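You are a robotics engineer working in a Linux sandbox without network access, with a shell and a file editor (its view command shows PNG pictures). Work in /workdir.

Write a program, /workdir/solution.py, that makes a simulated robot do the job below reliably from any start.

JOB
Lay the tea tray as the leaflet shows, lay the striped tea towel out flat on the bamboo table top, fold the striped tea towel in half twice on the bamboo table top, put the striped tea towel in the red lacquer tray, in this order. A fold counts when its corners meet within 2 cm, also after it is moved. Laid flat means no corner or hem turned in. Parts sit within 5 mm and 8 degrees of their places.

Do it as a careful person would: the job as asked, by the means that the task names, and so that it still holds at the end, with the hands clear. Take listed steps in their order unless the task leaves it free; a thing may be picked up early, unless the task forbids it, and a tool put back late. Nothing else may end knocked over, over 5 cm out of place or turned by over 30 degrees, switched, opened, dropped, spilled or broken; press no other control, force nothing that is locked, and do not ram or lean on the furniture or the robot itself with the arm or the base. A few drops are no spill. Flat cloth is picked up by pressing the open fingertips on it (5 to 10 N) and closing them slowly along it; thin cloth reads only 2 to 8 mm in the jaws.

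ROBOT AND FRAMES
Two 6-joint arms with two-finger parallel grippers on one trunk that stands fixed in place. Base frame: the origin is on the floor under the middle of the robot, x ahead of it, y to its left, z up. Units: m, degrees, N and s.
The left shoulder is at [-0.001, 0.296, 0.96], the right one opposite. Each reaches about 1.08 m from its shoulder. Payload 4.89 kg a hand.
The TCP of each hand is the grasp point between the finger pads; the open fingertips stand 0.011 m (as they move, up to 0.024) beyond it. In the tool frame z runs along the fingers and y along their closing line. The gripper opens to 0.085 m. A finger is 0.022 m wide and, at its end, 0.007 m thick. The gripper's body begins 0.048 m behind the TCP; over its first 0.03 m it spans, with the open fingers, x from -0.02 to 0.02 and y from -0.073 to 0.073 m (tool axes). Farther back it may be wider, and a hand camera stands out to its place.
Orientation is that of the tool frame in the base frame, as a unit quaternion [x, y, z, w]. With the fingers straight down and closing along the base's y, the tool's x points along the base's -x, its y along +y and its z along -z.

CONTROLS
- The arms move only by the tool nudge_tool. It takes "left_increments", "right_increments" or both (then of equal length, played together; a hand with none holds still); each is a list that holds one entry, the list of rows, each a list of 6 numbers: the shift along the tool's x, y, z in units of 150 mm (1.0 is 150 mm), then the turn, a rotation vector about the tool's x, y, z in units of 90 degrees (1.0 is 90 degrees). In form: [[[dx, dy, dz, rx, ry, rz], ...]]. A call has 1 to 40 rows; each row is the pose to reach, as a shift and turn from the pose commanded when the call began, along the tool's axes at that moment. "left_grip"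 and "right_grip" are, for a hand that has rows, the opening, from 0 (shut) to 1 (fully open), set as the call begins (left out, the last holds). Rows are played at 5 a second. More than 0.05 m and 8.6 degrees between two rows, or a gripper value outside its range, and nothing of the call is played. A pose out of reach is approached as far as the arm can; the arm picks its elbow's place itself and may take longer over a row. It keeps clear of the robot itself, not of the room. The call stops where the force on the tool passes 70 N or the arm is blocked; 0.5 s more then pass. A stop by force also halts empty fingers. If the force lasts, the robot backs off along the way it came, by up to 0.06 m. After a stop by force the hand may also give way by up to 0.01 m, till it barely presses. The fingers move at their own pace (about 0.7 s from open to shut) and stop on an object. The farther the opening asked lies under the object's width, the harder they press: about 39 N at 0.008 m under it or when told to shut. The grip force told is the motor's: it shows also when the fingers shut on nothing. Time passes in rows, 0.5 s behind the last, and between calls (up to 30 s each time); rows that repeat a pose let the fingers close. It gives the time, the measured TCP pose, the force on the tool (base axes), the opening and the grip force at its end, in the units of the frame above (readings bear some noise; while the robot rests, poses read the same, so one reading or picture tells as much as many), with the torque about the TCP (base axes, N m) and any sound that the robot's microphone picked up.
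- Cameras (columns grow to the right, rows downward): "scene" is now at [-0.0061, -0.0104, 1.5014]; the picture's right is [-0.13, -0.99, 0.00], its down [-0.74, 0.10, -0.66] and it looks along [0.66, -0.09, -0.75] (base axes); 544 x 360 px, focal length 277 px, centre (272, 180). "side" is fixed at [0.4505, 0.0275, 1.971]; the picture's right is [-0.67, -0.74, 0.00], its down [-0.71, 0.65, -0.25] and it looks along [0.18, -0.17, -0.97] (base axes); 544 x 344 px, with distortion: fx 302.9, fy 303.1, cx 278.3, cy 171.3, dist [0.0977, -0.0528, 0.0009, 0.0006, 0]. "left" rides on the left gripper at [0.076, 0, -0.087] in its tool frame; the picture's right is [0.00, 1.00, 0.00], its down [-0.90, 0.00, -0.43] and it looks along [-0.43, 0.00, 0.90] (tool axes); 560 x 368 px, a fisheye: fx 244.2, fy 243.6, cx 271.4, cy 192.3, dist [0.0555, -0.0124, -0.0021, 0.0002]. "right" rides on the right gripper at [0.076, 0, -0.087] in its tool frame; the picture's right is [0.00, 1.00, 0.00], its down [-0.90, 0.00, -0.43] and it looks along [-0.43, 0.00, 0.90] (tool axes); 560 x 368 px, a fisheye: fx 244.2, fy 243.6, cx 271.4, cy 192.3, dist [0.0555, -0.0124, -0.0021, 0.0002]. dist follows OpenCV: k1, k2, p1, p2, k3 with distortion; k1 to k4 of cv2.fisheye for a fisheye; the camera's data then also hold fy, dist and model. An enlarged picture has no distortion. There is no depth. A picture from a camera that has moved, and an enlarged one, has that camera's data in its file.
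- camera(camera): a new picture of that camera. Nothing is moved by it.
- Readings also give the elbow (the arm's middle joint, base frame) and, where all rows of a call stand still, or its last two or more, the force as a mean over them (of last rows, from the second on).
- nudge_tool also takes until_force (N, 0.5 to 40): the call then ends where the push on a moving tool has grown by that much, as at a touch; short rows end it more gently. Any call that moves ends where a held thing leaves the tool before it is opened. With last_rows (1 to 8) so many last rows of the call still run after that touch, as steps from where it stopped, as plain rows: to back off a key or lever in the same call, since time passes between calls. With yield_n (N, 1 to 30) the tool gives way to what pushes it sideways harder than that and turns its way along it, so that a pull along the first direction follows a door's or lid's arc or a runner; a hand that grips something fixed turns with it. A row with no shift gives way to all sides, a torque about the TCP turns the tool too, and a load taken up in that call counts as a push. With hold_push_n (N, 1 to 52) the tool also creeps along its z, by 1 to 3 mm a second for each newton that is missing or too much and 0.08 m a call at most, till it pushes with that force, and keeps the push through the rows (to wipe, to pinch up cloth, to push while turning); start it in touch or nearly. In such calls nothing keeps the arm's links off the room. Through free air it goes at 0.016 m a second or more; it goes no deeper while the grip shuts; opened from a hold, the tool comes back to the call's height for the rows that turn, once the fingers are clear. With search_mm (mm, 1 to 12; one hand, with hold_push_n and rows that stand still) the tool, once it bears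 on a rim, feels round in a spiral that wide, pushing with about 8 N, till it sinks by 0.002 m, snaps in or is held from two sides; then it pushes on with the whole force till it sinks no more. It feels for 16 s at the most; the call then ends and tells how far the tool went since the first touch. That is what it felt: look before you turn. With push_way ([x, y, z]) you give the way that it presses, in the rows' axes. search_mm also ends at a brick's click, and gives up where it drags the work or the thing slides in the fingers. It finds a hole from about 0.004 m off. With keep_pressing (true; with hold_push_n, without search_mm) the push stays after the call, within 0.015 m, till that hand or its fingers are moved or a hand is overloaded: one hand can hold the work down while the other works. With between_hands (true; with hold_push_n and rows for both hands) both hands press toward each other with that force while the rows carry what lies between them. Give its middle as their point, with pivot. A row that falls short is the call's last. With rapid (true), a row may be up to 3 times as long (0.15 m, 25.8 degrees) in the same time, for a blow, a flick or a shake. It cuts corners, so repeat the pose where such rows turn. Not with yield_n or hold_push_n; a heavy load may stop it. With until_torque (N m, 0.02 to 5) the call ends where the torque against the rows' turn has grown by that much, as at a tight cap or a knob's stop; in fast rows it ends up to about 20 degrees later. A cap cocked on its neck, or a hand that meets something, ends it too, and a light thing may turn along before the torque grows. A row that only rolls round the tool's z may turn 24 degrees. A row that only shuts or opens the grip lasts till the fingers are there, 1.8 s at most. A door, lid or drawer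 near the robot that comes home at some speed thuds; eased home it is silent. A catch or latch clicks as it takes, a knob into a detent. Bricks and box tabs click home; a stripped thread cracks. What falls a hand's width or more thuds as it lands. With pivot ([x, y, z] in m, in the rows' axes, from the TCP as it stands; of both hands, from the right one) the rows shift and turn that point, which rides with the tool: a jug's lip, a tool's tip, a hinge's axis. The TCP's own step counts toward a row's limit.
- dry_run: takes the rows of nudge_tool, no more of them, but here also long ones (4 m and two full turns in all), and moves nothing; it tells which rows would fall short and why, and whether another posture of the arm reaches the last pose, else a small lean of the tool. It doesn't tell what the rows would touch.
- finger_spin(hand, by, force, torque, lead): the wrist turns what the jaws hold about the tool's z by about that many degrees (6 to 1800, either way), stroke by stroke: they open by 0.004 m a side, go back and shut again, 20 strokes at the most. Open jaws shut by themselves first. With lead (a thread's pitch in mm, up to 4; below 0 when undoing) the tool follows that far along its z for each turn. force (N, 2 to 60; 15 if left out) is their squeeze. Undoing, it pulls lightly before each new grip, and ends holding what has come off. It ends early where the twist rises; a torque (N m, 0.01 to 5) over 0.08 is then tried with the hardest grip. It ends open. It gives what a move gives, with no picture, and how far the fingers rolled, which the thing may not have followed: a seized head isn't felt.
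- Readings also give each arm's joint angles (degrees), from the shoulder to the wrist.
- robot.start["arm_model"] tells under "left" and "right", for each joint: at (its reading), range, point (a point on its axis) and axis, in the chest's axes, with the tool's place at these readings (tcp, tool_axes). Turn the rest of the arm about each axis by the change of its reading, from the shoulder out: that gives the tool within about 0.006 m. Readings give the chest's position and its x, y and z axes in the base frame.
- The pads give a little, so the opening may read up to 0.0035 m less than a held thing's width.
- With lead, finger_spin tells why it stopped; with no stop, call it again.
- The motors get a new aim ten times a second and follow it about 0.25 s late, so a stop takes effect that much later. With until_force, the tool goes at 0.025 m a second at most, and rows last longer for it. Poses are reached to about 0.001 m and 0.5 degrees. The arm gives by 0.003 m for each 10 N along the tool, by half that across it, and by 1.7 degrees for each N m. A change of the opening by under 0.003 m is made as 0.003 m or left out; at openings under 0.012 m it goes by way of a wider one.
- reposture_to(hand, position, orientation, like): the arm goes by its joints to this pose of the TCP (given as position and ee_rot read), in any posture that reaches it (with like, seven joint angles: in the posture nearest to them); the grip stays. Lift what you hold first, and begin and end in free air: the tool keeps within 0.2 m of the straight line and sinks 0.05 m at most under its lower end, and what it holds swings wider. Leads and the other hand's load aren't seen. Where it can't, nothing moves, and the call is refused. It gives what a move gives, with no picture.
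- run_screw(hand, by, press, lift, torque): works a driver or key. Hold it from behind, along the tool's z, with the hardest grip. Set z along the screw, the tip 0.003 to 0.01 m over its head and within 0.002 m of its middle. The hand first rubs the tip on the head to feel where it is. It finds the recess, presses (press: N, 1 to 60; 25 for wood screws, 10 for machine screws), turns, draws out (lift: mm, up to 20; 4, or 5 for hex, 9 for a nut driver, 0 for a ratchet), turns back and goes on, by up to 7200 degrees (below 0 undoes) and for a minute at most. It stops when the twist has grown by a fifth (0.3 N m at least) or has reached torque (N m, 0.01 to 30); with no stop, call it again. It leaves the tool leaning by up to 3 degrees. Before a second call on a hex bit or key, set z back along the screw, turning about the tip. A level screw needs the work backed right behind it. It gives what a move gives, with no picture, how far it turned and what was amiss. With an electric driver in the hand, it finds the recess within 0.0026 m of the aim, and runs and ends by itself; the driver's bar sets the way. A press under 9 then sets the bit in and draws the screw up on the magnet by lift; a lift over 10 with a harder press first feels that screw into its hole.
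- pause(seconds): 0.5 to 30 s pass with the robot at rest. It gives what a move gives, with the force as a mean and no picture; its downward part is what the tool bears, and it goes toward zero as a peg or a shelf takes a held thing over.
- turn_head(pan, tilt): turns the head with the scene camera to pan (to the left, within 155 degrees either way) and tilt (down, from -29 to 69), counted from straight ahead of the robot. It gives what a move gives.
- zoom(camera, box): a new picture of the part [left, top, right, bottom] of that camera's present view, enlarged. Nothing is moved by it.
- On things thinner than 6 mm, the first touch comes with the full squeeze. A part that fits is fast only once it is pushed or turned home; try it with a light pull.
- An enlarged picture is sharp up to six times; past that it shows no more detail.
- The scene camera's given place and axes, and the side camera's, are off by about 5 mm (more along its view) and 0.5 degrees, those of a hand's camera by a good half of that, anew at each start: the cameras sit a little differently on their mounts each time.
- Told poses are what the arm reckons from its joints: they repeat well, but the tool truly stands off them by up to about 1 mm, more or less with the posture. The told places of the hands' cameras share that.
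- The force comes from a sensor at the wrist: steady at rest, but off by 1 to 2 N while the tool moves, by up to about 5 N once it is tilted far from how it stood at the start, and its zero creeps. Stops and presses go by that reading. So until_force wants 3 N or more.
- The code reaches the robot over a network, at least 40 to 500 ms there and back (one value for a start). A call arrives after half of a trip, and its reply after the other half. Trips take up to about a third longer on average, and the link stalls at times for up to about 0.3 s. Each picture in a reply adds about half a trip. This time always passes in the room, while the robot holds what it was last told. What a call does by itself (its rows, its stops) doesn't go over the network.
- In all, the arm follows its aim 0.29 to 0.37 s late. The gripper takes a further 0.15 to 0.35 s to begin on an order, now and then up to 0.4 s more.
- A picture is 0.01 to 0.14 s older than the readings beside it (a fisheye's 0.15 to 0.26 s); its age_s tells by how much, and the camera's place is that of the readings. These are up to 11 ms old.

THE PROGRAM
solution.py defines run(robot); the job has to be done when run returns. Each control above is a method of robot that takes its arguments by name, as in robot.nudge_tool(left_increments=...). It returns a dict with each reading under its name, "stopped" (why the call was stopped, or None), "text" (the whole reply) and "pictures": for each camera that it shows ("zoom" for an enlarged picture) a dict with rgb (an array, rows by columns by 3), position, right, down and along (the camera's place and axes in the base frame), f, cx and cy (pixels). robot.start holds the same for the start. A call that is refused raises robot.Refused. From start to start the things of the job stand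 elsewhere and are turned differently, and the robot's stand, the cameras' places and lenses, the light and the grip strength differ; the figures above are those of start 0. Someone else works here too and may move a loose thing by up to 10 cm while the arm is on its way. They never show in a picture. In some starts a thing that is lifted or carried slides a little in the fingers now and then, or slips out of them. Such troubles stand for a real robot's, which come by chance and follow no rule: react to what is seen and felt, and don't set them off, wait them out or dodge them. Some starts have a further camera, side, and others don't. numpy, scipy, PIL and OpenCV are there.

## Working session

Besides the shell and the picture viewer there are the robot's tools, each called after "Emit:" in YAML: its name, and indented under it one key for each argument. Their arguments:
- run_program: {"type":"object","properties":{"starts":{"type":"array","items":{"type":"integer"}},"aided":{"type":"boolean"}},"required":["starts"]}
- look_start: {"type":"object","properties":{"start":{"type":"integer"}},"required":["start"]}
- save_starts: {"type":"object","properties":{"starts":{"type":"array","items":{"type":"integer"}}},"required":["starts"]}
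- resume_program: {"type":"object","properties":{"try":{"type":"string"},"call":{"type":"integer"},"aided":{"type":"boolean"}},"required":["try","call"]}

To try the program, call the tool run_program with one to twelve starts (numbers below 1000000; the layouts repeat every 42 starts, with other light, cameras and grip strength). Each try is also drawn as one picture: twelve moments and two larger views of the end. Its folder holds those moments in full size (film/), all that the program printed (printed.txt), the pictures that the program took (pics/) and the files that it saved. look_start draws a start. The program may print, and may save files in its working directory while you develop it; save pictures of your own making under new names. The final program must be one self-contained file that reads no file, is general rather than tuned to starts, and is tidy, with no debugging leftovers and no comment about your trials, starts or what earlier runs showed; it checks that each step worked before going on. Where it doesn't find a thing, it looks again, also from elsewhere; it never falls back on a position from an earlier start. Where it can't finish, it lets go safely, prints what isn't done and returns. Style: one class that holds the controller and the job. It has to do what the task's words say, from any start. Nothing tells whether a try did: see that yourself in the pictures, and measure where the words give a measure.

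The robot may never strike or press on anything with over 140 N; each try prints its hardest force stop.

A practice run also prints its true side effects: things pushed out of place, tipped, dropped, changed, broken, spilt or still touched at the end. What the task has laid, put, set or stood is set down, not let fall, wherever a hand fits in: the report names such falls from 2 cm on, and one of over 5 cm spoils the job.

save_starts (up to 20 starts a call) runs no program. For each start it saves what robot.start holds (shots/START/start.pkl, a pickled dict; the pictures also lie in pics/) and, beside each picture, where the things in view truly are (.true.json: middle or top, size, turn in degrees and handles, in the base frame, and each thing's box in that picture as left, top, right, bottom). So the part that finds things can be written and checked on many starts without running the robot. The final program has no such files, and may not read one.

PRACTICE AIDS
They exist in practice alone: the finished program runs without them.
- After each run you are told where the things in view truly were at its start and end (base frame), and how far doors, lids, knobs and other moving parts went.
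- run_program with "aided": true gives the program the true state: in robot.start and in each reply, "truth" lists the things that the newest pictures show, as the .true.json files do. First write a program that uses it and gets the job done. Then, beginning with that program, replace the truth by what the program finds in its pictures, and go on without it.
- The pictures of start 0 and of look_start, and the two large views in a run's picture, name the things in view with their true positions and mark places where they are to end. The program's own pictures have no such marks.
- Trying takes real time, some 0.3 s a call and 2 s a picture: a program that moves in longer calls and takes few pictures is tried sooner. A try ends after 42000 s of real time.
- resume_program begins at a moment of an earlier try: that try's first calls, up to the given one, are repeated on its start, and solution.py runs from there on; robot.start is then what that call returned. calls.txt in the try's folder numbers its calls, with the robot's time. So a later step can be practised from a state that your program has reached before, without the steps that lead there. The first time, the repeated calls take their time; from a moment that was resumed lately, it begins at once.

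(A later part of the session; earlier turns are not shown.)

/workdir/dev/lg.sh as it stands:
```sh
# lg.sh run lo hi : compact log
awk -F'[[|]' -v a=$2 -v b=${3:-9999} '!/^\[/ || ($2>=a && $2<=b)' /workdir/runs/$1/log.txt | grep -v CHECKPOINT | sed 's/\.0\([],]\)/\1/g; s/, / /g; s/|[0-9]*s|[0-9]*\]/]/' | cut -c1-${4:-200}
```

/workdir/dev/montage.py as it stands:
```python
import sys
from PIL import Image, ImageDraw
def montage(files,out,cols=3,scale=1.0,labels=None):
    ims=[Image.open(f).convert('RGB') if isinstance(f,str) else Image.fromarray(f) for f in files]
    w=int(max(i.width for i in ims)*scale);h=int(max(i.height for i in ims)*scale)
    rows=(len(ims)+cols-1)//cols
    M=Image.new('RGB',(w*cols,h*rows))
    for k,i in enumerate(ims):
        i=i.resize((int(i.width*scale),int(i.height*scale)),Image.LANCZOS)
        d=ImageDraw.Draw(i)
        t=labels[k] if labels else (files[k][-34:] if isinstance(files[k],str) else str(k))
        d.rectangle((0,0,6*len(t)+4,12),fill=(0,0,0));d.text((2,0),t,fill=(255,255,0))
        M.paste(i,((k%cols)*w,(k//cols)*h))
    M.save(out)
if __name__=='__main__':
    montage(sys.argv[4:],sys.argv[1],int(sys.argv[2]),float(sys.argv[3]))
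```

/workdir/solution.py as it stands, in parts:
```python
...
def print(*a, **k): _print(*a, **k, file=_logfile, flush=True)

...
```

```bash
cd /workdir; python3 dev/f5.py 074; python3 dev/t75.py 074; for s in 483 489 464 492; do echo == $s; cat runs/074_start$s/printed.txt | tail -3; tail -4 runs/074_start$s/log.txt | cut -c1-250; done
```

```text
463: TEA@92 D O D O F flat@185 s s flat@204 h5 h5 h5 h5 h5 h5 q9 s q11 q10 q15 q15 q13 TEA@357 **END@358 2137s**
     
464: TEA@120 [136: the towel has left the fingers.] p D O F flat@204 s s flat@223 h27/22X [239: the fold came out uneven.] p p p D p D p D KeyError: 'time'
469: TEA@92 D O F flat@158 h4 h4 h8 q8 s q8 q8 q16 q12 TEA@271 **END@272 1609s**
     
472: TEA@93 D O F flat@154 s flat@165 O F flat@205 s flat@216 h12 h12 h15 q10 s q9 q9 q10 q10 TEA@329 **END@330 2125s**
     
473: TEA@92 D O F flat@153 s flat@164 h7 h8 h14 q23/15 s q20/13 q20/12 q26/6 q22/9 TEA@277 **END@278 1542s**
     
478: TEA@107 D O D O F flat@200 h10 h11 h22/6 q23/17X [255: the fold came out uneven.] p p p D O F flat@350 h15 h14 h22/8 h18/4 h21/9 q21/13 s q19/13 q18/11 q29/10 q27/14 TEA@489 **END@490 2910s**
     
479: TEA@104 D O D O F flat@202 s s flat@221 O F flat@261 s flat@272 h14 h15 h14 q13 s q9 q10 q14 q14 TEA@385 **END@386 2418s**
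     
480: TEA@92 D O F flat@153 s flat@164 h22/14 h22/13 h23/14 h23/14 q9 s q9 q9 q16/8 q13 TEA@287 **END@288 1649s**
     
483: TEA@92 D O D O F O F [237: the towel has left the fingers.] p p D [STOP 281 stopped in row 2 (right hand): the force on the tool passed its limit at 127 N (the r] [STOP 282 stopped in row 1 (right hand): the force on the tool passed its limit at 102 N (the r] p D O F flat@347 h11 h10 h11 h11 q14 s q13X [423: the fold came out uneven.] p KeyError: 'time'
487: TEA@92 D O F flat@153 h8 h8 h8 h8 q12 s q11 q13 q13 q13 q13 TEA@286 **END@287 1755s**
     
489: [62: e lid stands where the hand can't tak] [72: e lid stands where the hand can't tak] [80: e lid stands where the hand can't tak] [88: e lid stands where the hand can't tak] [98: e lid stands where the hand can't tak] [116: e lid stands where the hand can't tak] Stopped, as the lid could not be set in its place. Not done: laying the tea tray **END@118 394s**
     
492: TEA@92 D O F flat@153 h11 h12 h22/8 q22/18X [208: the fold came out uneven.] p p D O D O F D O F flat@370 KeyError: 'time'
074_463 own 0 z [4 1 1 1] gap 3 2 3 2 | h [0 -4 2] [1 -5 0] | q9 [[-1 -2 0] [-4 -2 3] [2 4 7] [3 0 8]] | E13 [[0 -4 0] [-4 -2 2] [2 2 8] [0 4 9]] 
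074_469 own 3 z [10 1 1 1] gap 2 4 5 3 | h [3 1 1] [0 3 2] | q8 [[-2 0 0] [0 -2 1] [0 4 3] [2 -2 7]] | E12 [[-1 -6 0] [2 -2 2] [1 4 3] [-1 4 6]] 
074_472 own 1 z [1 1 8 1] gap 2 2 2 3 | h [1 0 2] [4 5 10] | q10 [[-3 1 0] [-2 0 1] [0 2 2] [4 -2 7]] | E10 [[-4 -3 0] [0 -2 1] [2 3 1] [2 2 6]] 
074_473 own 1 z [4 1 3 15] gap 1 6 2 0 | h [2 5 0] [0 4 6] | q23 [[-5 4 0] [0 3 1] [0 2 4] [4 -8 18]] | E22 [[-5 0 0] [1 3 1] [3 2 3] [0 -6 21]] 
074_478 own 3 z [7 8 7 5] gap 0 5 3 2 | h [4 2 14] [1 8 9] | q21 [[-3 4 0] [1 4 6] [-2 0 7] [3 -8 16]] | E27 [[-7 -6 0] [2 4 19] [4 2 19] [1 -1 25]] 
074_479 own 0 z [9 10 1 1] gap 2 5 4 3 | h [4 -7 12] [2 -2 1] | q13 [[2 0 0] [-2 -1 9] [0 2 12] [0 -1 12]] | E14 [[2 -4 0] [-2 -2 8] [1 2 12] [-2 4 12]] 
074_480 own 0 z [6 16 3 6] gap 2 5 6 0 | h [7 -12 17] [3 -4 1] | q9 [[3 1 0] [-3 0 5] [-1 1 7] [0 -1 8]] | E13 [[3 -1 0] [-2 -1 7] [3 1 10] [-3 2 11]] 
074_487 own 1 z [1 1 2 9] gap 2 5 1 1 | h [1 8 1] [1 5 3] | q12 [[-2 2 0] [4 0 1] [-2 0 3] [0 -4 10]] | E13 [[-3 0 0] [5 -2 2] [-1 2 4] [-2 0 13]] 
== 483
    if time.time()-S.t0>LIMIT and size.prod()>.1: raise KeyError('time')
                                                  ^^^^^^^^^^^^^^^^^^^^^^
KeyError: 'time'

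== 489
[116|301s|354] locate [1, 'pic', 8] -> [[0.4652, -0.674, 0.74], None, 'arr(401, 561)']
Taking the lid anew: the lid stands where the hand can't take it.
Stopped, as the lid could not be set in its place. Not done: laying the tea tray; spreading and folding the towel into the red tray; seeing that the tea tray is still laid.
[118|326s|394] END
== 464
    if time.time()-S.t0>LIMIT and size.prod()>.1: raise KeyError('time')
                                                  ^^^^^^^^^^^^^^^^^^^^^^
KeyError: 'time'

== 492
    if time.time()-S.t0>LIMIT and size.prod()>.1: raise KeyError('time')
                                                  ^^^^^^^^^^^^^^^^^^^^^^
KeyError: 'time'
```

```bash
cd /workdir; cut -c1-260 runs/074_start489/log.txt | tail -70; cat src/50_tea.py
```

```text
[15|22s|23] locate [0, 'pic', 0] -> [[0.5865, -0.5863, 0.74], 58.5, 'arr(401, 561)']
[20|33s|34] take_part ['teapot', [0.5865, -0.5863, 0.74], [0.5871, -0.5851, 0.7736, 58.5, -10.45, -17.0528]] -> True
[23|42s|48] lower_part [[0.7328, -0.5897, 0.7916, 89.8948, -0.0367, -20.0]] -> 0.7917
[23|42s|48] set_part_down ['teapot', [0.7328, -0.5897, 0.7916, 89.8948, -0.0367, -20.0]] -> True
[30|52s|60] locate [1, 'pic', 0] -> [[0.4649, -0.6611, 0.74], None, 'arr(401, 561)']
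[35|65s|71] take_part ['lid', [0.4649, -0.6611, 0.74], [0.4649, -0.6457, 0.7804, 90.0, -0.0, -45.0]] -> False
[43|78s|85] inspect_tray [[0.7305, -0.5339, 88.8948]] -> None
[45|82s|89] locate [1, 'pic', 1] -> [[0.4649, -0.6693, 0.74], None, 'arr(401, 561)']
[50|95s|104] take_part ['lid', [0.4649, -0.6693, 0.74], [0.4649, -0.6539, 0.7804, 90.0, -0.0, -45.0]] -> False
[58|110s|117] inspect_tray [[0.7313, -0.5359, 90.2937]] -> None
[62|116s|123] locate [1, 'pic', 2] -> [[0.4652, -0.6738, 0.74], None, 'arr(401, 561)']
Taking the lid anew: the lid stands where the hand can't take it.
[68|148s|173] inspect_tray [[0.7313, -0.5353, 90.2937]] -> None
[72|155s|179] locate [1, 'pic', 3] -> [[0.4652, -0.6744, 0.74], None, 'arr(401, 561)']
Taking the lid anew: the lid stands where the hand can't take it.
[78|186s|223] inspect_tray [[0.7311, -0.5354, 89.2937]] -> None
[80|189s|225] locate [1, 'pic', 4] -> [[0.466, -0.6749, 0.74], None, 'arr(401, 561)']
Taking the lid anew: the lid stands where the hand can't take it.
[86|220s|265] inspect_tray [[0.7311, -0.5348, 89.2937]] -> None
[88|224s|268] locate [1, 'pic', 5] -> [[0.4644, -0.6736, 0.74], None, 'arr(401, 561)']
Taking the lid anew: the lid stands where the hand can't take it.
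[94|256s|309] inspect_tray [[0.7302, -0.5329, 89.8068]] -> None
[98|263s|314] locate [1, 'pic', 6] -> [[0.4651, -0.674, 0.74], None, 'arr(401, 561)']
Taking the lid anew: the lid stands where the hand can't take it.
[104|284s|340] inspect_tray [[0.7325, -0.533, 91.8068]] -> None
[108|289s|344] locate [1, 'pic', 7] -> None
[114|297s|351] inspect_tray [[0.7307, -0.5333, 89.4629]] -> None
[116|301s|354] locate [1, 'pic', 8] -> [[0.4652, -0.674, 0.74], None, 'arr(401, 561)']
Taking the lid anew: the lid stands where the hand can't take it.
Stopped, as the lid could not be set in its place. Not done: laying the tea tray; spreading and folding the towel into the red tray; seeing that the tea tray is still laid.
[118|326s|394] END

    # ---------------------------------------------------------------- the workplace

    def off_wall(self, hand, p, opening=OPEN):
        """The pose, moved away from the wall if it lies too near it."""
        for _ in range(3):
            room = self.wall_room(hand, p, opening)
            if room is None or room > WALL_MARGIN / 2:
                break
            p = p + vec(0, WALL_MARGIN - room, 0, 0, 0, 0)
        return p

    def in_reach(self, hand, p):
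        """The pose, leaning as little more as the arm's reach requires."""
        outward = unit(p[:2] - self.arm[hand]["point"][0][:2])
        leaning = (p + vec(0, 0, 0, 0, more * outward) for more in sorted(range(-40, 41, 5), key=abs))
        return next((q for q in leaning if self.wall_room(hand, q) is not None), p)

    def route(self, hand, target, height=TRAVEL):
        """A way for an empty hand: up to a safe height, across, and down."""
        ends = [self.in_reach(hand, vec(p[:2], max(p[2], height), p[3:])) for p in (self.at(hand), target)]
        across = [self.off_wall(hand, self.in_reach(hand, p), self.opening(hand)) for p in np.linspace(*ends, 7)[1:-1]]
        return [ends[0], *across, ends[1], target]

    def travel(self, targets, height=TRAVEL, **how):
        stopped = self.move({h: self.route(h, p, height) for h, p in targets.items()}, hold=1, **how)
        if stopped:
            raise RuntimeError(f"a hand was stopped on its way ({stopped})")

    def find_workplace(self):
        """Finds the table's edges, the leaflet and the tea tray, and how the right camera sits."""
        self.travel({"left": LEFT_REST, "right": pose((0.6, -0.3, 1.1))})
        for attempt, (x, y) in enumerate(((0.6, -0.3), (0.5, -0.3), (0.7, -0.3), (0.55, -0.2), (0.6, -0.35), (0.45, -0.25))):
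            self.travel({"right": self.leaned("right", vec(x, y, 1.1))})
            rough = find_table(self.look("right"))
            if None in rough:
                continue
            self.front, self.wall = rough
            pic = self.overview(attempt)
            tray = find_tea_tray(pic)
            fitted = tray is not None and fit_mount([self.view_tray(tray, yaw) for yaw in (-75, 0, 75)], tray)
            if not fitted:
                continue
            pic = remounted(pic, fitted[0])
            edges = find_table(pic)
            if None not in edges and np.abs(np.subtract(edges, rough)).max() < 0.02:
                (self.mount["right"], self.tray), (self.front, self.wall) = fitted, edges
                self.back = find_leaflet(pic, self.tray[0] + TRAY_HALF[1])
                return
        raise RuntimeError("the table's edges and the tea tray were not found")

    def view_tray(self, tray, yaw):
        spot = on_tray(tray, (0.015, 0), TRAY_TOP)[0]
        self.travel({"right": self.leaned("right", spot + vec(0.03 * towards(yaw), 0.15), yaw)}, grip=OPEN)
        return self.look("right", spot, 0.12)

    def overview(self, attempt=0):
        """A picture of the table's right half, each further attempt from another place."""
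        offset = ((0, 0), (-0.04, 0.12), (0.04, -0.05), (0, 0.25))[attempt % 4]
        self.travel({"right": self.leaned("right", vec(vec(self.front + 0.2, self.wall + 0.26) + offset, 1.07))},
                    grip=OPEN)
        return self.look("right")

    def sightings(self, pic):
        return find_parts(pic, vec(self.front, self.back - 0.02, self.wall, self.wall + 0.9))

    def loose_parts(self, pic):
        """The parts that aren't seated, each with its foot on the table, on the tray or in a recess."""
        parts = []
        for kind, foot in self.sightings(pic):
            sunk = raised(pic, foot, RECESS_FLOOR)
            if norm(on_tray(self.tray, RECESSES, RECESS_FLOOR) - sunk).min() < 0.006:
                foot = sunk
            elif self.over_tea_tray(sunk):
                foot = raised(pic, foot, TRAY_TOP)
            if all(norm((foot - seat)[:2]) > 0.02 for seat in self.seated.values()):
                parts.append((kind, foot))
        return parts

    def over_tea_tray(self, points):
        return (np.abs((points[..., :2] - self.tray[:2]) @ rot(Z, self.tray[2])[:2, :2]) < TRAY_HALF).all(-1)

    def fixtures(self, loose=()):
        """How high the tea tray, the leaflet, the seated parts and some loose ones stand."""
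        points = map_points()
        layers = [TRAY_TOP * self.over_tea_tray(points), np.clip(2 * (points[..., 0] - self.back), 0, 0.3)]
        for kind, foot in [*loose, *((PLACES[slot][0], foot) for slot, foot in self.seated.items())]:
            top = foot[2] - TABLE + PARTS[kind]["height"]
            layers.append(top * (norm(points[..., :2] - foot[:2]) < PARTS[kind]["radius"]))
        for middle, radius in teapot_limbs(self.seated[0], self.tray[2]) if 0 in self.seated else []:
            layers.append((middle[2] + radius - TABLE) * (norm(points[..., :2] - middle[:2]) < radius))
        return TABLE + np.max(layers, axis=0)

    def height_map(self, pic, without):
        """How high things stand on the table, leaving out the part whose foot is given."""
        points = map_points()
        tone, seen = sample(pic, points)
        made = materials(tone)
        teal = grown(made["teal"] & seen & (points[..., 0] > self.front), -1)
        cloth = grown(teal, 6) & ~made["wood"]
        heap = cloth * np.minimum(0.015 + MAP_STEP * ndimage.distance_transform_edt(cloth), 0.08)
        lacquer = 0.02 * grown(grown(made["red"] & seen, -16), 18)
        loose = [part for part in self.loose_parts(pic) if norm(part[1][:2] - without[:2]) > 0.02]
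        return np.maximum(self.fixtures(loose), TABLE + np.maximum(heap, lacquer))

    # ---------------------------------------------------------------- the tea tray

    def lay_tea_tray(self):
        """Brings each part to its place, again and again till it is seen to sit there."""
        misses = 0
        for _ in range(30):
            wide = self.overview(misses // 2)
            rough = find_tea_tray(wide, self.sightings(wide), self.tray)
            astray = len(self.seated) == len(PLACES) and self.loose_parts(wide)
            if misses or astray or rough is None or tray_shift(rough, self.tray) > 0.009:
                self.inspect_tray(self.tray if rough is None else rough)
            slot = min(set(range(len(PLACES))) - set(self.seated), default=None)
            if slot is None:
                return
            misses = 0 if self.set_part(slot, wide, misses) else misses + 1
            if misses > 8:
                break
        raise RuntimeError(f"the {PLACES[slot][0]} could not be set in its place")

    def set_part(self, slot, wide, attempt):
        try:
            found = self.locate(slot, wide, attempt)
            return found and self.transfer(slot, *found) and self.sits(slot)
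        except RuntimeError as trouble:
            print(f"Taking the {PLACES[slot][0]} anew: {trouble}.")
            self.put_part_down()
            return False

    def put_part_down(self):
        """Lowers whatever the right hand holds till it stands, and lets go."""
        if self.now["right_gripper_force"] > 5:
            self.go("right", self.shifted("right", -0.2 * Z), speed=0.025, until_force=3.5)
            self.set_grip(["right"], self.opening("right") + GRIP_PLAY, hold=3)

    def inspect_tray(self, rough):
        """Measures anew where the tea tray stands, and which parts sit in their places on it."""
        pics = [self.view_tray(rough, yaw) for yaw in (-20, 60)]
        marks, recesses = {}, {}
        for pic in pics:
            recesses.update(find_recesses(pic, rough))
            for slot, (kind, recess, _) in enumerate(PLACES):
                foot = measure_part(pic, kind, place_of(rough, slot), 0.008)
                if foot is not None:
                    marks[recess] = foot
        marks = recesses if len(recesses) > 1 else {**marks, **recesses}
        if len(marks) > 1 and tray_shift(fit_tray(rough, marks), self.tray) > (0.001 if marks is recesses else 0.004):
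            self.tray = fit_tray(rough, marks)
        self.seated = {}
        for slot in range(len(PLACES)):
            any(self.sits(slot, pic) for pic in pics)

    def place(self, slot):
        return self.seated[0] + LID_SEAT * Z if slot == 1 and 0 in self.seated else place_of(self.tray, slot)

    def locate(self, slot, wide, attempt):
        """A loose part for a place: its foot, its spout's heading if it has one, and the things round it."""
        kind = PLACES[slot][0]
        wanted = sum(k == kind and s not in self.seated for s, (k, _, _) in enumerate(PLACES))
        loose = [foot for k, foot in self.loose_parts(wide) if k == kind][:wanted + attempt]
        for rough in sorted(loose, key=lambda foot: norm(foot[:2] - self.tray[:2])) + [self.place(slot)]:
            spot = vec(rough[0] + 0.02, max(rough[1], self.wall + 0.12), TRAVEL)
            self.travel({"right": self.leaned("right", spot)}, grip=OPEN)
            near = self.look("right", rough + 0.02 * Z, 0.1)
            foot = measure_part(near, kind, rough, 0.02)
            if foot is not None:
                heights = self.height_map(wide, foot)
                return foot, self.spout_heading(near, foot) if kind == "teapot" else None, heights
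        return None

    def spout_heading(self, pic, foot):
        """Where spout and handle look too much alike, a view from their side tells them apart."""
        spout, lead = find_spout([pic], foot)
        if lead < 40:
            yaw = wrap(spout + 90, 180)
            spot = vec(foot[:2] - 0.04 * towards(yaw), TRAVEL)
            self.travel({"right": self.leaned("right", np.maximum(spot, (0, self.wall + 0.13, 0)), yaw)})
            spout, _ = find_spout([pic, self.look("right", foot + 0.03 * Z, 0.1)], foot)
        return spout

    def sits(self, slot, pic=None):
        """Tells whether a part is seen in its place, and notes it."""
        kind, place = PLACES[slot][0], self.place(slot)
        pic = pic or self.look("right", place + 0.02 * Z, 0.08)
        foot, play = measure_part(pic, kind, place, 0.008), max(PARTS[kind]["play"], 0.0036)
        if foot is None and kind == "teapot":
            lid, play = find_knob(pic, place + LID_SEAT * Z, 0.01), 2 * play
            foot = None if lid is None else lid - LID_SEAT * Z
        if foot is None or norm(foot - place) > play:
            return False
        if kind == "teapot" and abs(wrap(find_spout([pic], foot)[0] - self.tray[2], 180)) > 5.5:
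            return False
        self.seated[slot] = foot
        return True

    def plan_transfer(self, kind, foot, spout, heights, place, turn):
        """The poses in which to take and to set down a part; turn None leaves its heading free."""
        opening = PARTS[kind]["grip"][0] + GRIP_PLAY
        yaws = range(-165, 166, 15) if spout is None else [
            wrap(spout + side + off) for side in (0, 180) for off in range(-40, 41, 10)]
        for margin, higher in ((0.010, 0), (0.005, 0), (0.005, 0.012 * (kind != "lid")), (0.0025, 0)):
            ground, plans = widened(heights, margin), []

            def fits(p):
                hull = p[:3] + hand_hull(opening) @ axes(p).T
                return ((hull[:, 2] > map_height(ground, hull) + 0.001).all()
                        and self.possible("right", p, opening, min(WALL_MARGIN, 2 * margin)))

            for tilt in range(-55, 31, 5):
                takes = [p for p in (hold_pose(kind, foot, yaw, tilt, higher) for yaw in yaws) if fits(p)]
                if turn is None:
                    sets = [p for p in (hold_pose(kind, place, yaw, tilt, higher) for yaw in yaws) if takes and fits(p)]
                    pairs = [(a, b) for a in takes for b in sets]
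                else:
                    pairs = [(a, hold_pose(kind, place, wrap(a[3] + turn), tilt, higher)) for a in takes]
                    pairs = [(a, b) for a, b in pairs if fits(b)]
                for a, b in pairs:
                    askew = 0 if spout is None else abs(wrap(a[3] - spout, 180))
                    cost = abs(tilt + 5) + max(tilt, 0) + abs(a[3] - b[3]) / 8 + abs(a[3] - 30) / 15 + askew / 3
                    plans.append((cost, a, b))
            if plans:
                return min(plans, key=lambda plan: plan[0])[1:]
        return None

    def plan_stopover(self, kind, foot, spout, heights, turn):
        """A free spot away from the wall where a part can be set down and taken anew, with the poses for it."""
        spots = grid((self.front + 0.17, self.wall + 0.35), (0.12, 0.24), 0.015, TABLE).reshape(-1, 3)
        for room in (0.085, 0.07):
            free = spots[map_height(widened(heights, room), spots) < TABLE + 0.002]
            cost = norm(free - foot) + 3 * np.maximum(self.wall + 0.22 - free[:, 1], 0)
            for spot in free[np.argsort(cost)[:6:2]]:
                for share in (1, 0.7, 0.4) if turn else (1,):
                    plan = self.plan_transfer(kind, foot, spout, heights, spot, turn and turn * share)
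                    if plan:
                        return spot, plan
        raise RuntimeError(f"the {kind} stands where the hand can't take it")

    def transfer(self, slot, foot, spout, heights):
        """Moves a part toward its place; tells whether it was set down there.
        One that sits badly on the tray may be leaning, so it is first stood on the table."""
        kind, place = PLACES[slot][0], self.place(slot)
        width = PARTS[kind]["grip"][0]
        turn = None if spout is None else wrap(self.tray[2] - spout)
        goal, plan = place, None if foot[2] > TABLE + 0.01 else self.plan_transfer(kind, foot, spout, heights, place, turn)
        if plan is None:
            goal, plan = self.plan_stopover(kind, foot, spout, heights, turn)
        take, put = plan
        done = (self.take_part(kind, foot, take)
                and self.carry_part(kind, take[:3] - foot, put, goal, heights)
                and self.set_part_down(kind, put))
        self.set_grip(["right"], width + GRIP_PLAY)
        self.go("right", self.shifted("right", 0.03 * Z), self.shifted("right", (0, 0.003, 0.08)), speed=0.1, hold=1)
        return done and goal is place

    def take_part(self, kind, foot, take):
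        width = PARTS[kind]["grip"][0]
        self.travel({"right": above(take, 0.055)}, grip=width + GRIP_PLAY)
        exact = measure_part(self.look("right", foot + PARTS[kind]["ring"][1] * Z, 0.05), kind, foot, 0.008)
        if exact is not None:
            take = take + pose(exact - foot)
        elif foot[2] < TABLE + 0.01:
            return False
        self.go("right", above(take, PARTS[kind]["height"] - PARTS[kind]["low"] + 0.005), speed=0.1)
        if self.go("right", take, speed=0.025, until_force=5):
            return False
        self.set_grip(["right"], width - 0.011, hold=4)
        return self.holds(kind)

    def holds(self, kind):
        return abs(self.opening("right") + 0.0015 - PARTS[kind]["grip"][0]) < 0.006

    def carry_part(self, kind, reach, put, goal, heights):
        """Carries the held part upright to just above its goal, low and round what is in the way."""
        start, width = self.at("right"), PARTS[kind]["grip"][0]
        origin = start[:3] - reach
        under_part, under_hand = widened(heights, PARTS[kind]["radius"] + 0.012), widened(heights, 0.012)
        under_limbs = widened(heights, 0.07) - 0.012 if kind == "teapot" else under_part
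        turns = np.linspace(0, put[3] - start[3], 31)
        bends = grid((origin + goal) / 2, 0.12, 0.03, TABLE).reshape(-1, 3)
        bends = np.maximum(bends, (self.front + 0.04, min(origin[1], goal[1]), 0))
        tracks = [np.vstack([np.linspace(origin, b, 16), np.linspace(b, goal, 16)[1:]]) for b in bends]
        track = min(tracks, key=lambda t: norm(np.diff(t[:, :2], axis=0)) @ (1 + 100 * (map_height(under_part, t[1:]) - TABLE)))
        path = []
        for spot, turn in zip(track, turns):
            R = rot(Z, turn)
            p = pose(vec(spot[:2], TABLE) + R @ reach, start[3] + turn, R[:2, :2] @ start[4:])
            p = self.off_wall("right", p, width)
            hull, spot = p[:3] + hand_hull(width) @ axes(p).T, p[:3] - R @ reach
            p[2] += 0.012 + max(map_height(under_part, spot) - TABLE, map_height(under_limbs, spot) - TABLE,
                                (map_height(under_hand, hull) - hull[:, 2]).max())
            path.append(p)
        path = np.array(path)
        along = vec(0, np.cumsum(norm(np.diff(path[:, :2], axis=0))))
        path[:, 2] = (path[:, 2] - np.abs(along - along[:, None])).max(1)
        stopped = self.go("right", vec(start[:2], path[0, 2], start[3:]), *path, above(put, HOVER), speed=0.055, hold=1)
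        return not stopped and self.holds(kind)

    def set_part_down(self, kind, put):
        """Lowers the part into its seat; if it has slid in the fingers and won't sink, feels for the deepest spot."""
        aims = [put + pose(vec(side * PARTS[kind]["play"] * towards(put[3]), 0)) for side in (0, 1, -1, 2, -2)]
        heights = []
        for aim in aims:
            heights.append(self.lower_part(aim, rise=0.007 if heights else 0))
            if not self.holds(kind) or heights[-1] < put[2] + 0.002:
                break
        else:
            self.lower_part(aims[np.argmax(np.array(heights) < min(heights) + 0.0015)], rise=0.007)
        return self.holds(kind)

    def lower_part(self, aim, rise):
        """Lowers the hand at a pose till the part touches; tells how high the hand then is."""
        lifted = self.shifted("right", rise * Z)
        self.go("right", lifted, vec(aim[:2], lifted[2], aim[3:]), speed=0.03, hold=1)
        self.go("right", above(aim, -0.03), speed=0.007, until_force=3.5)
        return self.at("right")[2]
```

```bash
cd /workdir; cat dev/lk2.py; sh dev/lg.sh 074_start483 225 300 260; cat runs/074_start483/calls.txt | sed -n 272,286p | cut -c1-300
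```

```text
# usage: lk2.py cols width run:lo-hi ...
exec(open('/workdir/dev/util.py').read())
a=sys.argv; w=int(a[2]); L=[]
for spec in a[3:]:
    r,g=spec.split(':'); lo,hi=map(int,(g.split('-')*2)[:2])
    L+=[lookpic(f) for f in sorted(glob.glob(f'/workdir/runs/{r.replace("_","_start")}/look*.pkl')) if lo<=int(f.split('look')[-1][:-4])<=hi]
im=lambda p:cv2.resize(p['rgb'],(w,w*p['rgb'].shape[0]//p['rgb'].shape[1]),interpolation=cv2.INTER_AREA)
montage([im(p) for p in L],'view/m.jpg',int(a[1]),1,[p['file'].split('start')[-1][:-4].replace('look','')+' '+p['tag'] for p in L])
[225] TOWEL check0 [[337 298 1] [21 303 1] [26 596 4] [339 594 1]] 0.92 0.755 [0 0.0852]
[225] SHEET False ([332 295 331 296] 0.0015 [2 1 1 3]) area 0.939
[230] STOP stopped in row 4 (left hand): the held thing left the tool; the commanded pose is now the measured one
[235] pinch {'left': [0.6705 -0.1158 0.7649 -135.2512 -0 -0] 'right': [0.3814 -0.3647 0.7665 40.6067 7.592 6.5086]} retry [0.0028 0.0012]
[235] take_ends ['view'] -> True
[237] TOWEL carry [[269 562 102] [278 297 313] [284 488 104] [270 721 313]] 0.17 1.069 [0.0028 0.0004]
Taking the towel anew: the towel has left the fingers.
[243] put_towel_down [] -> None
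[246] find_red_tray [] -> [[0.5558 0.0702] -7.9435]
[248] TOWEL check0 [[291 508 2] [324 418 1] [352 506 21] [92 386 2]] 0.33 0.779 [0.0504 0.0852]
[248] SHEET False ([390 184 222 157] 0.0212 [69 22 31 1]) area 0.332
[253] pinch {'right': [0.6925 -0.1951 0.7649 45 0 0]}  [0.0016]
[253] take_outermost ['view' 45 0.01] -> right
[259] put_towel_down [] -> None
[261] TOWEL check0 [[266 412 1] [177 447 1] [73 226 3] [258 397 1]] 0.36 0.779 [0.0504 0.0852]
[261] SHEET False ([223 366 140 217] 0.012 [0 26 8 13]) area 0.360
[266] pinch {'left': [0.643 -0.2008 0.7665 -124.2232 -5.6242 -8.2685] 'right': [0.4331 -0.4452 0.7665 44.9585 7.0762 7.0659]}  [0.0036 0.0048]
[266] take_ends ['view'] -> True
[268] TOWEL carry [[256 626 236] [237 557 195] [272 328 327] [310 615 217]] 0.22 1.074 [0.0036 0.0044]
[270] TOWEL carry [[251 645 239] [245 539 218] [271 298 326] [278 616 214]] 0.18 1.073 [0.0036 0.0044]
[270] hang_taut [[0.6032 -0.1786 1.0578] 0.4135 {'left': -90 'right': 90}] -> 0.3502
[272] TOWEL carry [[76 590 1] [142 461 3] [72 226 25] [170 544 12]] 0.24 0.776 [0.0036 0.0044]
[274] lay_doubled [] -> None
[277] TOWEL check0 [[78 600 1] [141 474 1] [45 257 1] [173 555 7]] 0.29 0.774 [0.05 0.0852]
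[277] SHEET False ([47 382 144 455] 0.0166 [58 13 34 7]) area 0.275
[277] put_leaflet_back ['view'] -> None
[277] take_short_edge ['view'] -> None
[281] STOP stopped in row 2 (right hand): the force on the tool passed its limit at 127 N (the readings are from after the stop); the commanded pose is now the measured one
[282] STOP stopped in row 1 (right hand): the force on the tool passed its limit at 102 N (the readings are from after the stop); the commanded pose is now the measured one
[282] SHORT right [0.3858 -0.4175 0.8164 -90.081 -0.081 -0.0809] [0.3851 -0.4173 0.7653 -90.1621 -0.3242 0.0005] [] [-24.  10. 152. 161.  90.  66.]
[282] pinch {'right': [0.385 -0.4171 0.7649 -90 0 -0]}  [0.0024]
[282] take_outermost ['view' -90 0.01] -> right
[289] put_towel_down [] -> None
[291] TOWEL check0 [[341 498 1] [205 441 1] [87 276 3] [293 453 1]] 0.35 0.772 [0.05 0.0852]
[291] SHEET False ([214 410 125 204] 0.0114 [4 19 8 3]) area 0.339
[296] pinch {'left': [0.6791 -0.1537 0.7665 -144.5534 8.1466 5.7994] 'right': [0.4425 -0.3886 0.7665 52.4906 6.0889 7.9325]}  [0.004 0.0032]
[296] take_ends ['view'] -> True
[298] TOWEL carry [[277 645 308] [239 509 168] [257 321 327] [271 570 121]] 0.22 1.085 [0.004 0.0032]
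[300] TOWEL carry [[277 678 307] [231 508 206] [256 287 326] [273 561 146]] 0.13 1.091 [0.004 0.0032]
[300] hang_taut [[0.6032 -0.1786 1.0578] 0.4135 {'left': -90 'right': 90}] -> 0.3801
Taking the towel anew: the fold came out uneven.
Traceback (most recent call last):
  File "solution.py" line 1896 in run
    s.work(); s.log('END')
    ~~~~~~^^
  File "solution.py" line 1757 in work
    step()
    ~~~~^^
  File "solution.py" line 1739 in put_towel_away
    flat = self.spread_towel(lying)
  File "solution.py" line 1409 in spread_towel
    sheet = lies_as(view TOWEL 0.012 0.035)
  File "solution.py" line 1878 in lies_as
    if time.time()-S.t0>LIMIT and size.prod()>.1: raise KeyError('time')
                                                  ^^^^^^^^^^^^^^^^^^^^^^
KeyError: 'time'

272 620.4 s zoom
273 623.0 s nudge_tool
274 624.5 s nudge_tool
275 628.5 s nudge_tool
276 632.4 s nudge_tool
277 632.4 s zoom
278 636.7 s nudge_tool
279 638.2 s nudge_tool
280 640.4 s nudge_tool
281 642.5 s nudge_tool
282 643.0 s nudge_tool
283 644.8 s nudge_tool
284 646.3 s nudge_tool
285 647.9 s nudge_tool
286 654.0 s nudge_tool
```

```bash
cd /workdir; sed -n 26,40p runs/074_start489/calls.txt | cut -c1-400; python3 dev/lk2.py 3 450 074_489:28-52; grep -n "def hold_pose" -A14 src/*.py; grep -n "def measure_part" -A32 src/*.py
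```

```text
26 45.3 s zoom
27 49.5 s nudge_tool
28 49.5 s camera
29 52.5 s nudge_tool
30 52.6 s zoom
31 58.6 s nudge_tool
32 58.7 s zoom
33 60.0 s nudge_tool
34 61.7 s nudge_tool
35 64.6 s nudge_tool
36 65.7 s nudge_tool
37 67.8 s nudge_tool
38 72.1 s nudge_tool
39 72.1 s camera
40 74.9 s nudge_tool
src/25_teavision.py:191:def hold_pose(kind, foot, yaw, tilt, higher=0.0):
src/25_teavision.py-192-    """The pose of a hand that holds a part, tilted about the line between its pads."""
src/25_teavision.py-193-    width, height = PARTS[kind]["grip"]
src/25_teavision.py-194-    p = pose(foot + height * Z, yaw, towards(yaw) * tilt)
src/25_teavision.py-195-    across, upright = np.abs(towards(90 - tilt))
src/25_teavision.py-196-    beyond = (height - PARTS[kind]["low"] - higher - 0.011 * across) / upright
src/25_teavision.py-197-    return p + vec(axes(p)[:, 2] * (beyond - fingertip(width)), 0, 0, 0)
src/25_teavision.py:125:def measure_part(pic, kind, foot, reach):
src/25_teavision.py-126-    """The exact place of the foot of a part that stands within reach of the given one, or None."""
src/25_teavision.py-127-    if kind == "lid" and foot[2] > TABLE + LID_SEAT:
src/25_teavision.py-128-        return find_knob(pic, foot, reach)
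src/25_teavision.py-129-    radius, height = PARTS[kind]["ring"]
src/25_teavision.py-130-    shade = {"teapot": lambda tone: np.log(tone[..., 0] + 0.1), "lid": lambda tone: -clay_share(tone),
src/25_teavision.py-131-             "cup": lambda tone: -np.log(tone[..., 2] + 0.1) - hues(tone)[0]}[kind]
src/25_teavision.py-132-    ring = fit_ring(pic, foot + height * Z, radius, shade, reach)
src/25_teavision.py-133-    return ring[0] - height * Z if ring and abs(ring[1] - radius) < 0.0025 else None
src/25_teavision.py-134-
src/25_teavision.py-135-
src/25_teavision.py-136-def teapot_limbs(foot, spout):
src/25_teavision.py-137-    """Spout and handle as balls (middle, radius), for a spout that points to that heading."""
src/25_teavision.py-138-    balls = np.vstack([np.linspace(a, b, 6) for limb in (SPOUT, HANDLE) for a, b in zip(limb, limb[1:])])
src/25_teavision.py-139-    return [(foot + vec(towards(spout) * out, up), radius) for out, up, radius in balls]
src/25_teavision.py-140-
src/25_teavision.py-141-
src/25_teavision.py-142-def find_spout(pics, foot):
src/25_teavision.py-143-    """The heading of the teapot's spout, and by how much (mm2) it fits better than the opposite one."""
src/25_teavision.py-144-    step, headings = 0.0007, np.arange(-180, 180, 1.5)
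src/25_teavision.py-145-    points = grid(foot, 0.095, step, foot[2] + 0.03)
src/25_teavision.py-146-    body = [(foot + h * Z, np.interp(h, (0.006, 0.017, 0.038, 0.052), (0.023, 0.034, 0.034, 0.024)))
src/25_teavision.py-147-            for h in np.arange(0, 0.056, 0.003)]
src/25_teavision.py-148-
src/25_teavision.py-149-    def outline(eye, balls):
src/25_teavision.py-150-        mask = np.zeros(points.shape[:2], np.uint8)
src/25_teavision.py-151-        for middle, radius in balls:
src/25_teavision.py-152-            scale = (eye[2] - points[0, 0, 2]) / (eye[2] - middle[2])
src/25_teavision.py-153-            i, j, _ = (eye + (middle - eye) * scale - points[0, 0]) / step * 16
src/25_teavision.py-154-            cv2.circle(mask, (int(j), int(i)), int(radius * scale / step * 16), 1, -1, shift=4)
src/25_teavision.py-155-        return mask > 0
src/25_teavision.py-156-
src/25_teavision.py-157-    scores = np.zeros(len(headings))
```

View /workdir/view/m.jpg

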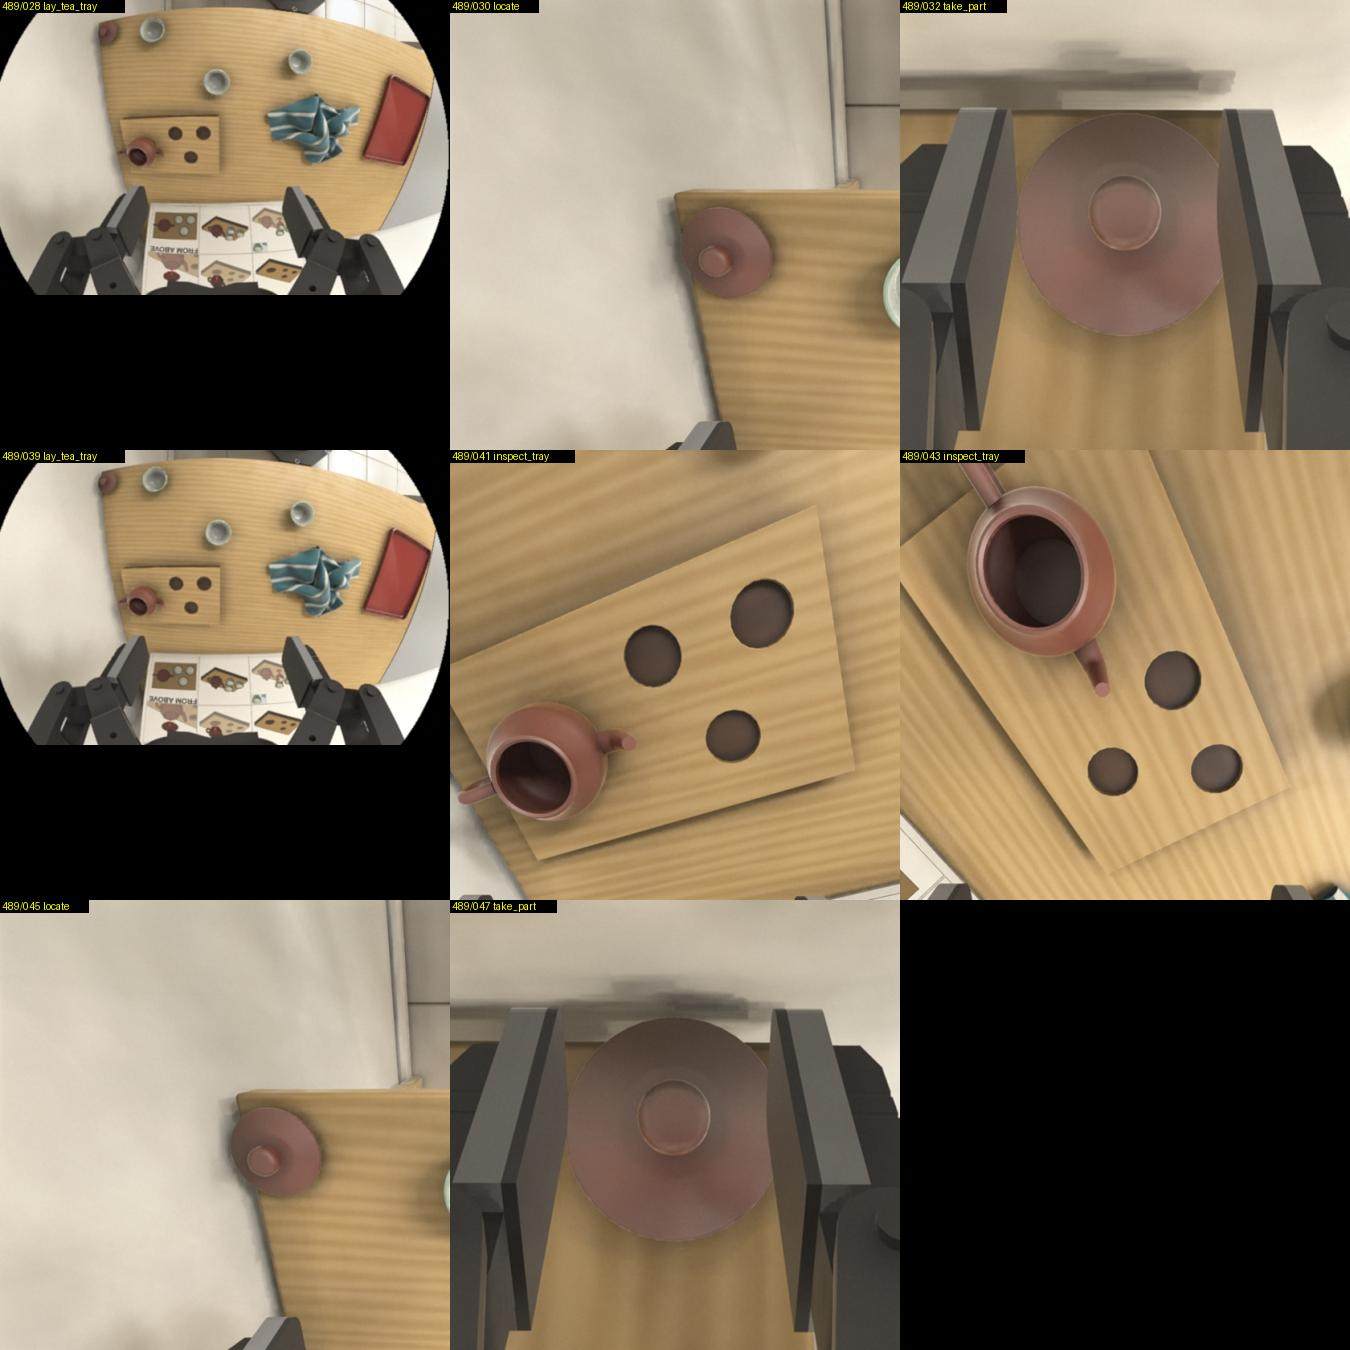

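```bash
cd /workdir; cat src/*.py > solution.py; cat > dev/t91.py <<'EOF'
exec(open('/workdir/dev/util.py').read())
for n in (30,32,39,45,47,54,62):
    try: p=pickle.load(open(f'/workdir/runs/074_start489/look{n:03d}.pkl','rb'))
    except Exception as e: continue
    t=p['truth']['teapot lid'][0]; w=p['now']
    print(n,p['tag'],{k:v for k,v in t.items() if k in('centre','middle','turn_deg','size')},w['right_position'],w['right_ee_rot'],w['right_gripper_width'],w['right_force'])
print(t)
EOF
python3 dev/t91.py; head -12 runs/074_start489/log.txt | cut -c1-250; grep -l "\-45.0\]\]" runs/0[4-7]*/log.txt | head -20; grep -h "take_part \['lid'" runs/0[3-7]*/log.txt | sed 's/.*take_part//' | awk '{print}' | python3 -c "
import sys,ast,collections,numpy as np
c=collections.Counter()
for l in sys.stdin:
    a,b=l.split('->'); a=ast.literal_eval(a.strip()); t=int(round(np.hypot(*a[2][4:]))); c[t,b.strip()]+=1
    if t>=35 or 'False' in b: print(a,b.strip())
print(sorted(c.items()))"
```

```text
30 locate {'centre': [0.465, -0.662, 0.754], 'size': [0.049, 0.049, 0.028]} [0.4829, -0.565, 0.9012] [-0.001, 1.0, -0.001, -0.003] 0.0853 [-0.3, 0.3, 0.1]
32 take_part {'centre': [0.465, -0.662, 0.754], 'size': [0.049, 0.049, 0.028]} [0.4655, -0.6454, 0.836] [0.654, -0.653, 0.272, 0.268] 0.0301 [0.4, -1.6, 1.0]
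39 lay_tea_tray {'centre': [0.465, -0.669, 0.754], 'size': [0.049, 0.049, 0.028]} [0.6312, -0.4243, 1.0803] [-0.003, 1.0, -0.003, 0.0] 0.0853 [0.8, -0.1, 0.0]
45 locate {'centre': [0.465, -0.669, 0.754], 'size': [0.049, 0.049, 0.028]} [0.4816, -0.563, 0.9018] [0.004, 1.0, -0.001, -0.001] 0.0853 [0.2, 0.5, 0.1]
47 take_part {'centre': [0.465, -0.669, 0.754], 'size': [0.049, 0.049, 0.028]} [0.4655, -0.6539, 0.8351] [0.655, -0.652, 0.271, 0.269] 0.0301 [0.2, -1.7, 1.8]
54 lay_tea_tray {'centre': [0.466, -0.675, 0.754], 'size': [0.049, 0.049, 0.028]} [0.593, -0.305, 1.079] [0.001, 1.0, -0.002, -0.002] 0.0853 [0.0, 0.3, -0.2]
62 locate {'centre': [0.466, -0.675, 0.754], 'size': [0.049, 0.049, 0.028]} [0.4825, -0.5648, 0.9014] [-0.002, 1.0, -0.005, 0.0] 0.0853 [0.1, 0.4, -0.4]
{'name': 'teapot lid', 'centre': [0.466, -0.675, 0.754], 'size': [0.049, 0.049, 0.028], 'yaw': -161.0, 'tilt': 0, 'foot_top_z': [0.74, 0.768]}
[15|22s|23] locate [0, 'pic', 0] -> [[0.5865, -0.5863, 0.74], 58.5, 'arr(401, 561)']
[20|33s|34] take_part ['teapot', [0.5865, -0.5863, 0.74], [0.5871, -0.5851, 0.7736, 58.5, -10.45, -17.0528]] -> True
[23|42s|48] lower_part [[0.7328, -0.5897, 0.7916, 89.8948, -0.0367, -20.0]] -> 0.7917
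[23|42s|48] set_part_down ['teapot', [0.7328, -0.5897, 0.7916, 89.8948, -0.0367, -20.0]] -> True
[30|52s|60] locate [1, 'pic', 0] -> [[0.4649, -0.6611, 0.74], None, 'arr(401, 561)']
[35|65s|71] take_part ['lid', [0.4649, -0.6611, 0.74], [0.4649, -0.6457, 0.7804, 90.0, -0.0, -45.0]] -> False
[43|78s|85] inspect_tray [[0.7305, -0.5339, 88.8948]] -> None
[45|82s|89] locate [1, 'pic', 1] -> [[0.4649, -0.6693, 0.74], None, 'arr(401, 561)']
[50|95s|104] take_part ['lid', [0.4649, -0.6693, 0.74], [0.4649, -0.6539, 0.7804, 90.0, -0.0, -45.0]] -> False
[58|110s|117] inspect_tray [[0.7313, -0.5359, 90.2937]] -> None
[62|116s|123] locate [1, 'pic', 2] -> [[0.4652, -0.6738, 0.74], None, 'arr(401, 561)']
Taking the lid anew: the lid stands where the hand can't take it.
runs/052_start27/log.txt
runs/065_start111/log.txt
runs/069_start405/log.txt
runs/074_start489/log.txt
['lid', [0.4747, -0.538, 0.74], [0.4778, -0.5266, 0.7818, 75.0, -9.0587, -33.8074]] True
['lid', [0.5267, -0.5349, 0.74], [0.5283, -0.5289, 0.7822, 75.0, -5.1764, -19.3185]] False
['lid', [0.5447, -0.6061, 0.74], [0.5447, -0.5925, 0.7812, 90.0, -0.0, -40.0]] True
['lid', [0.5004, -0.5429, 0.74], [0.5004, -0.5312, 0.7818, 90.0, -0.0, -35.0]] True
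['lid', [0.5389, -0.1936, 0.74], [0.5406, -0.1876, 0.7822, 75.0, -5.1764, -19.3185]] False
['lid', [0.5425, -0.5849, 0.74], [0.5456, -0.5736, 0.7818, 75.0, -9.0587, -33.8074]] True
['lid', [0.4798, -0.6401, 0.74], [0.4798, -0.6284, 0.7818, 90.0, -0.0, -35.0]] True
['lid', [0.5423, -0.5847, 0.74], [0.5482, -0.5745, 0.7818, 60.0, -17.5, -30.3109]] True
['lid', [0.4568, -0.3195, 0.74], [0.4599, -0.3141, 0.7822, 60.0, -10.0, -17.3205]] False
['lid', [0.4797, -0.64, 0.74], [0.4797, -0.6283, 0.7818, 90.0, -0.0, -35.0]] True
['lid', [0.5254, -0.5891, 0.74], [0.5284, -0.5777, 0.7818, 75.0, -9.0587, -33.8074]] True
['lid', [0.5338, -0.3999, 0.74], [0.5338, -0.3937, 0.7822, 90.0, -0.0, -20.0]] False
['lid', [0.5423, -0.5846, 0.74], [0.5481, -0.5745, 0.7818, 60.0, -17.5, -30.3109]] True
['lid', [0.5006, -0.543, 0.74], [0.5006, -0.5312, 0.7818, 90.0, -0.0, -35.0]] True
['lid', [0.5522, -0.5866, 0.74], [0.5581, -0.5764, 0.7818, 60.0, -17.5, -30.3109]] True
['lid', [0.4796, -0.6398, 0.74], [0.4796, -0.6281, 0.7818, 90.0, -0.0, -35.0]] True
['lid', [0.4746, -0.5378, 0.74], [0.4776, -0.5265, 0.7818, 75.0, -9.0587, -33.8074]] True
['lid', [0.4504, -0.58, 0.74], [0.4504, -0.5701, 0.7821, 90.0, -0.0, -30.0]] False
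['lid', [0.465, -0.6614, 0.74], [0.465, -0.646, 0.7804, 90.0, -0.0, -45.0]] True
['lid', [0.5976, -0.577, 0.74], [0.6025, -0.5684, 0.7821, 60.0, -15.0, -25.9808]] False
['lid', [0.4794, -0.6401, 0.74], [0.4794, -0.6284, 0.7818, 90.0, -0.0, -35.0]] True
['lid', [0.4991, -0.5439, 0.74], [0.4991, -0.5321, 0.7818, 90.0, -0.0, -35.0]] True
['lid', [0.5723, -0.6112, 0.74], [0.578, -0.6055, 0.7823, 45.0, -17.6777, -17.6777]] False
['lid', [0.6292, -0.6474, 0.74], [0.6327, -0.6342, 0.7812, 75.0, -10.3528, -38.637]] True
['lid', [0.5101, -0.2599, 0.74], [0.5101, -0.2536, 0.7822, 90.0, -0.0, -20.0]] False
['lid', [0.4982, -0.5426, 0.74], [0.4982, -0.5309, 0.7818, 90.0, -0.0, -35.0]] True
['lid', [0.5437, -0.5865, 0.74], [0.5496, -0.5764, 0.7818, 60.0, -17.5, -30.3109]] True
['lid', [0.4741, -0.5366, 0.74], [0.48, -0.5265, 0.7818, 60.0, -17.5, -30.3109]] False
['lid', [0.5273, -0.588, 0.74], [0.5331, -0.5778, 0.7818, 60.0, -17.5, -30.3109]] True
['lid', [0.5969, -0.575, 0.74], [0.5995, -0.5654, 0.7821, 75.0, -7.7646, -28.9778]] False
['lid', [0.5442, -0.5858, 0.74], [0.5501, -0.5756, 0.7818, 60.0, -17.5, -30.3109]] True
['lid', [0.5428, -0.584, 0.74], [0.5487, -0.5738, 0.7818, 60.0, -17.5, -30.3109]] True
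['lid', [0.4661, -0.6624, 0.74], [0.4661, -0.647, 0.7804, 90.0, -0.0, -45.0]] False
['lid', [0.5529, -0.5866, 0.74], [0.5588, -0.5764, 0.7818, 60.0, -17.5, -30.3109]] True
['lid', [0.5015, -0.5444, 0.74], [0.5015, -0.5326, 0.7818, 90.0, -0.0, -35.0]] True
['lid', [0.4759, -0.5363, 0.74], [0.4818, -0.5261, 0.7818, 60.0, -17.5, -30.3109]] True
['lid', [0.4768, -0.6414, 0.74], [0.4798, -0.63, 0.7818, 75.0, -9.0587, -33.8074]] True
['lid', [0.5254, -0.5892, 0.74], [0.5285, -0.5779, 0.7818, 75.0, -9.0587, -33.8074]] True
['lid', [0.5002, -0.5444, 0.74], [0.5002, -0.5327, 0.7818, 90.0, -0.0, -35.0]] True
['lid', [0.5065, -0.3306, 0.74], [0.5081, -0.3246, 0.7822, 75.0, -5.1764, -19.3185]] False
['lid', [0.4786, -0.638, 0.74], [0.4817, -0.6266, 0.7818, 75.0, -9.0587, -33.8074]] True
['lid', [0.4985, -0.5423, 0.74], [0.4985, -0.5306, 0.7818, 90.0, -0.0, -35.0]] True
['lid', [0.4804, -0.64, 0.74], [0.4804, -0.6283, 0.7818, 90.0, -0.0, -35.0]] True
['lid', [0.448, -0.5787, 0.74], [0.448, -0.5689, 0.7821, 90.0, -0.0, -30.0]] False
['lid', [0.5438, -0.5854, 0.74], [0.5497, -0.5753, 0.7818, 60.0, -17.5, -30.3109]] True
['lid', [0.4673, -0.6632, 0.74], [0.4673, -0.6477, 0.7804, 90.0, -0.0, -45.0]] False
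['lid', [0.5014, -0.5431, 0.74], [0.5082, -0.5313, 0.7812, 60.0, -20.0, -34.641]] True
['lid', [0.4748, -0.5383, 0.74], [0.4806, -0.5281, 0.7818, 60.0, -17.5, -30.3109]] True
['lid', [0.4649, -0.6611, 0.74], [0.4649, -0.6457, 0.7804, 90.0, -0.0, -45.0]] False
['lid', [0.4649, -0.6693, 0.74], [0.4649, -0.6539, 0.7804, 90.0, -0.0, -45.0]] False
[((15, 'True'), 1), ((20, 'False'), 6), ((20, 'True'), 69), ((25, 'False'), 1), ((25, 'True'), 42), ((30, 'False'), 4), ((30, 'True'), 22), ((35, 'False'), 1), ((35, 'True'), 30), ((40, 'True'), 3), ((45, 'False'), 4), ((45, 'True'), 1)]
```

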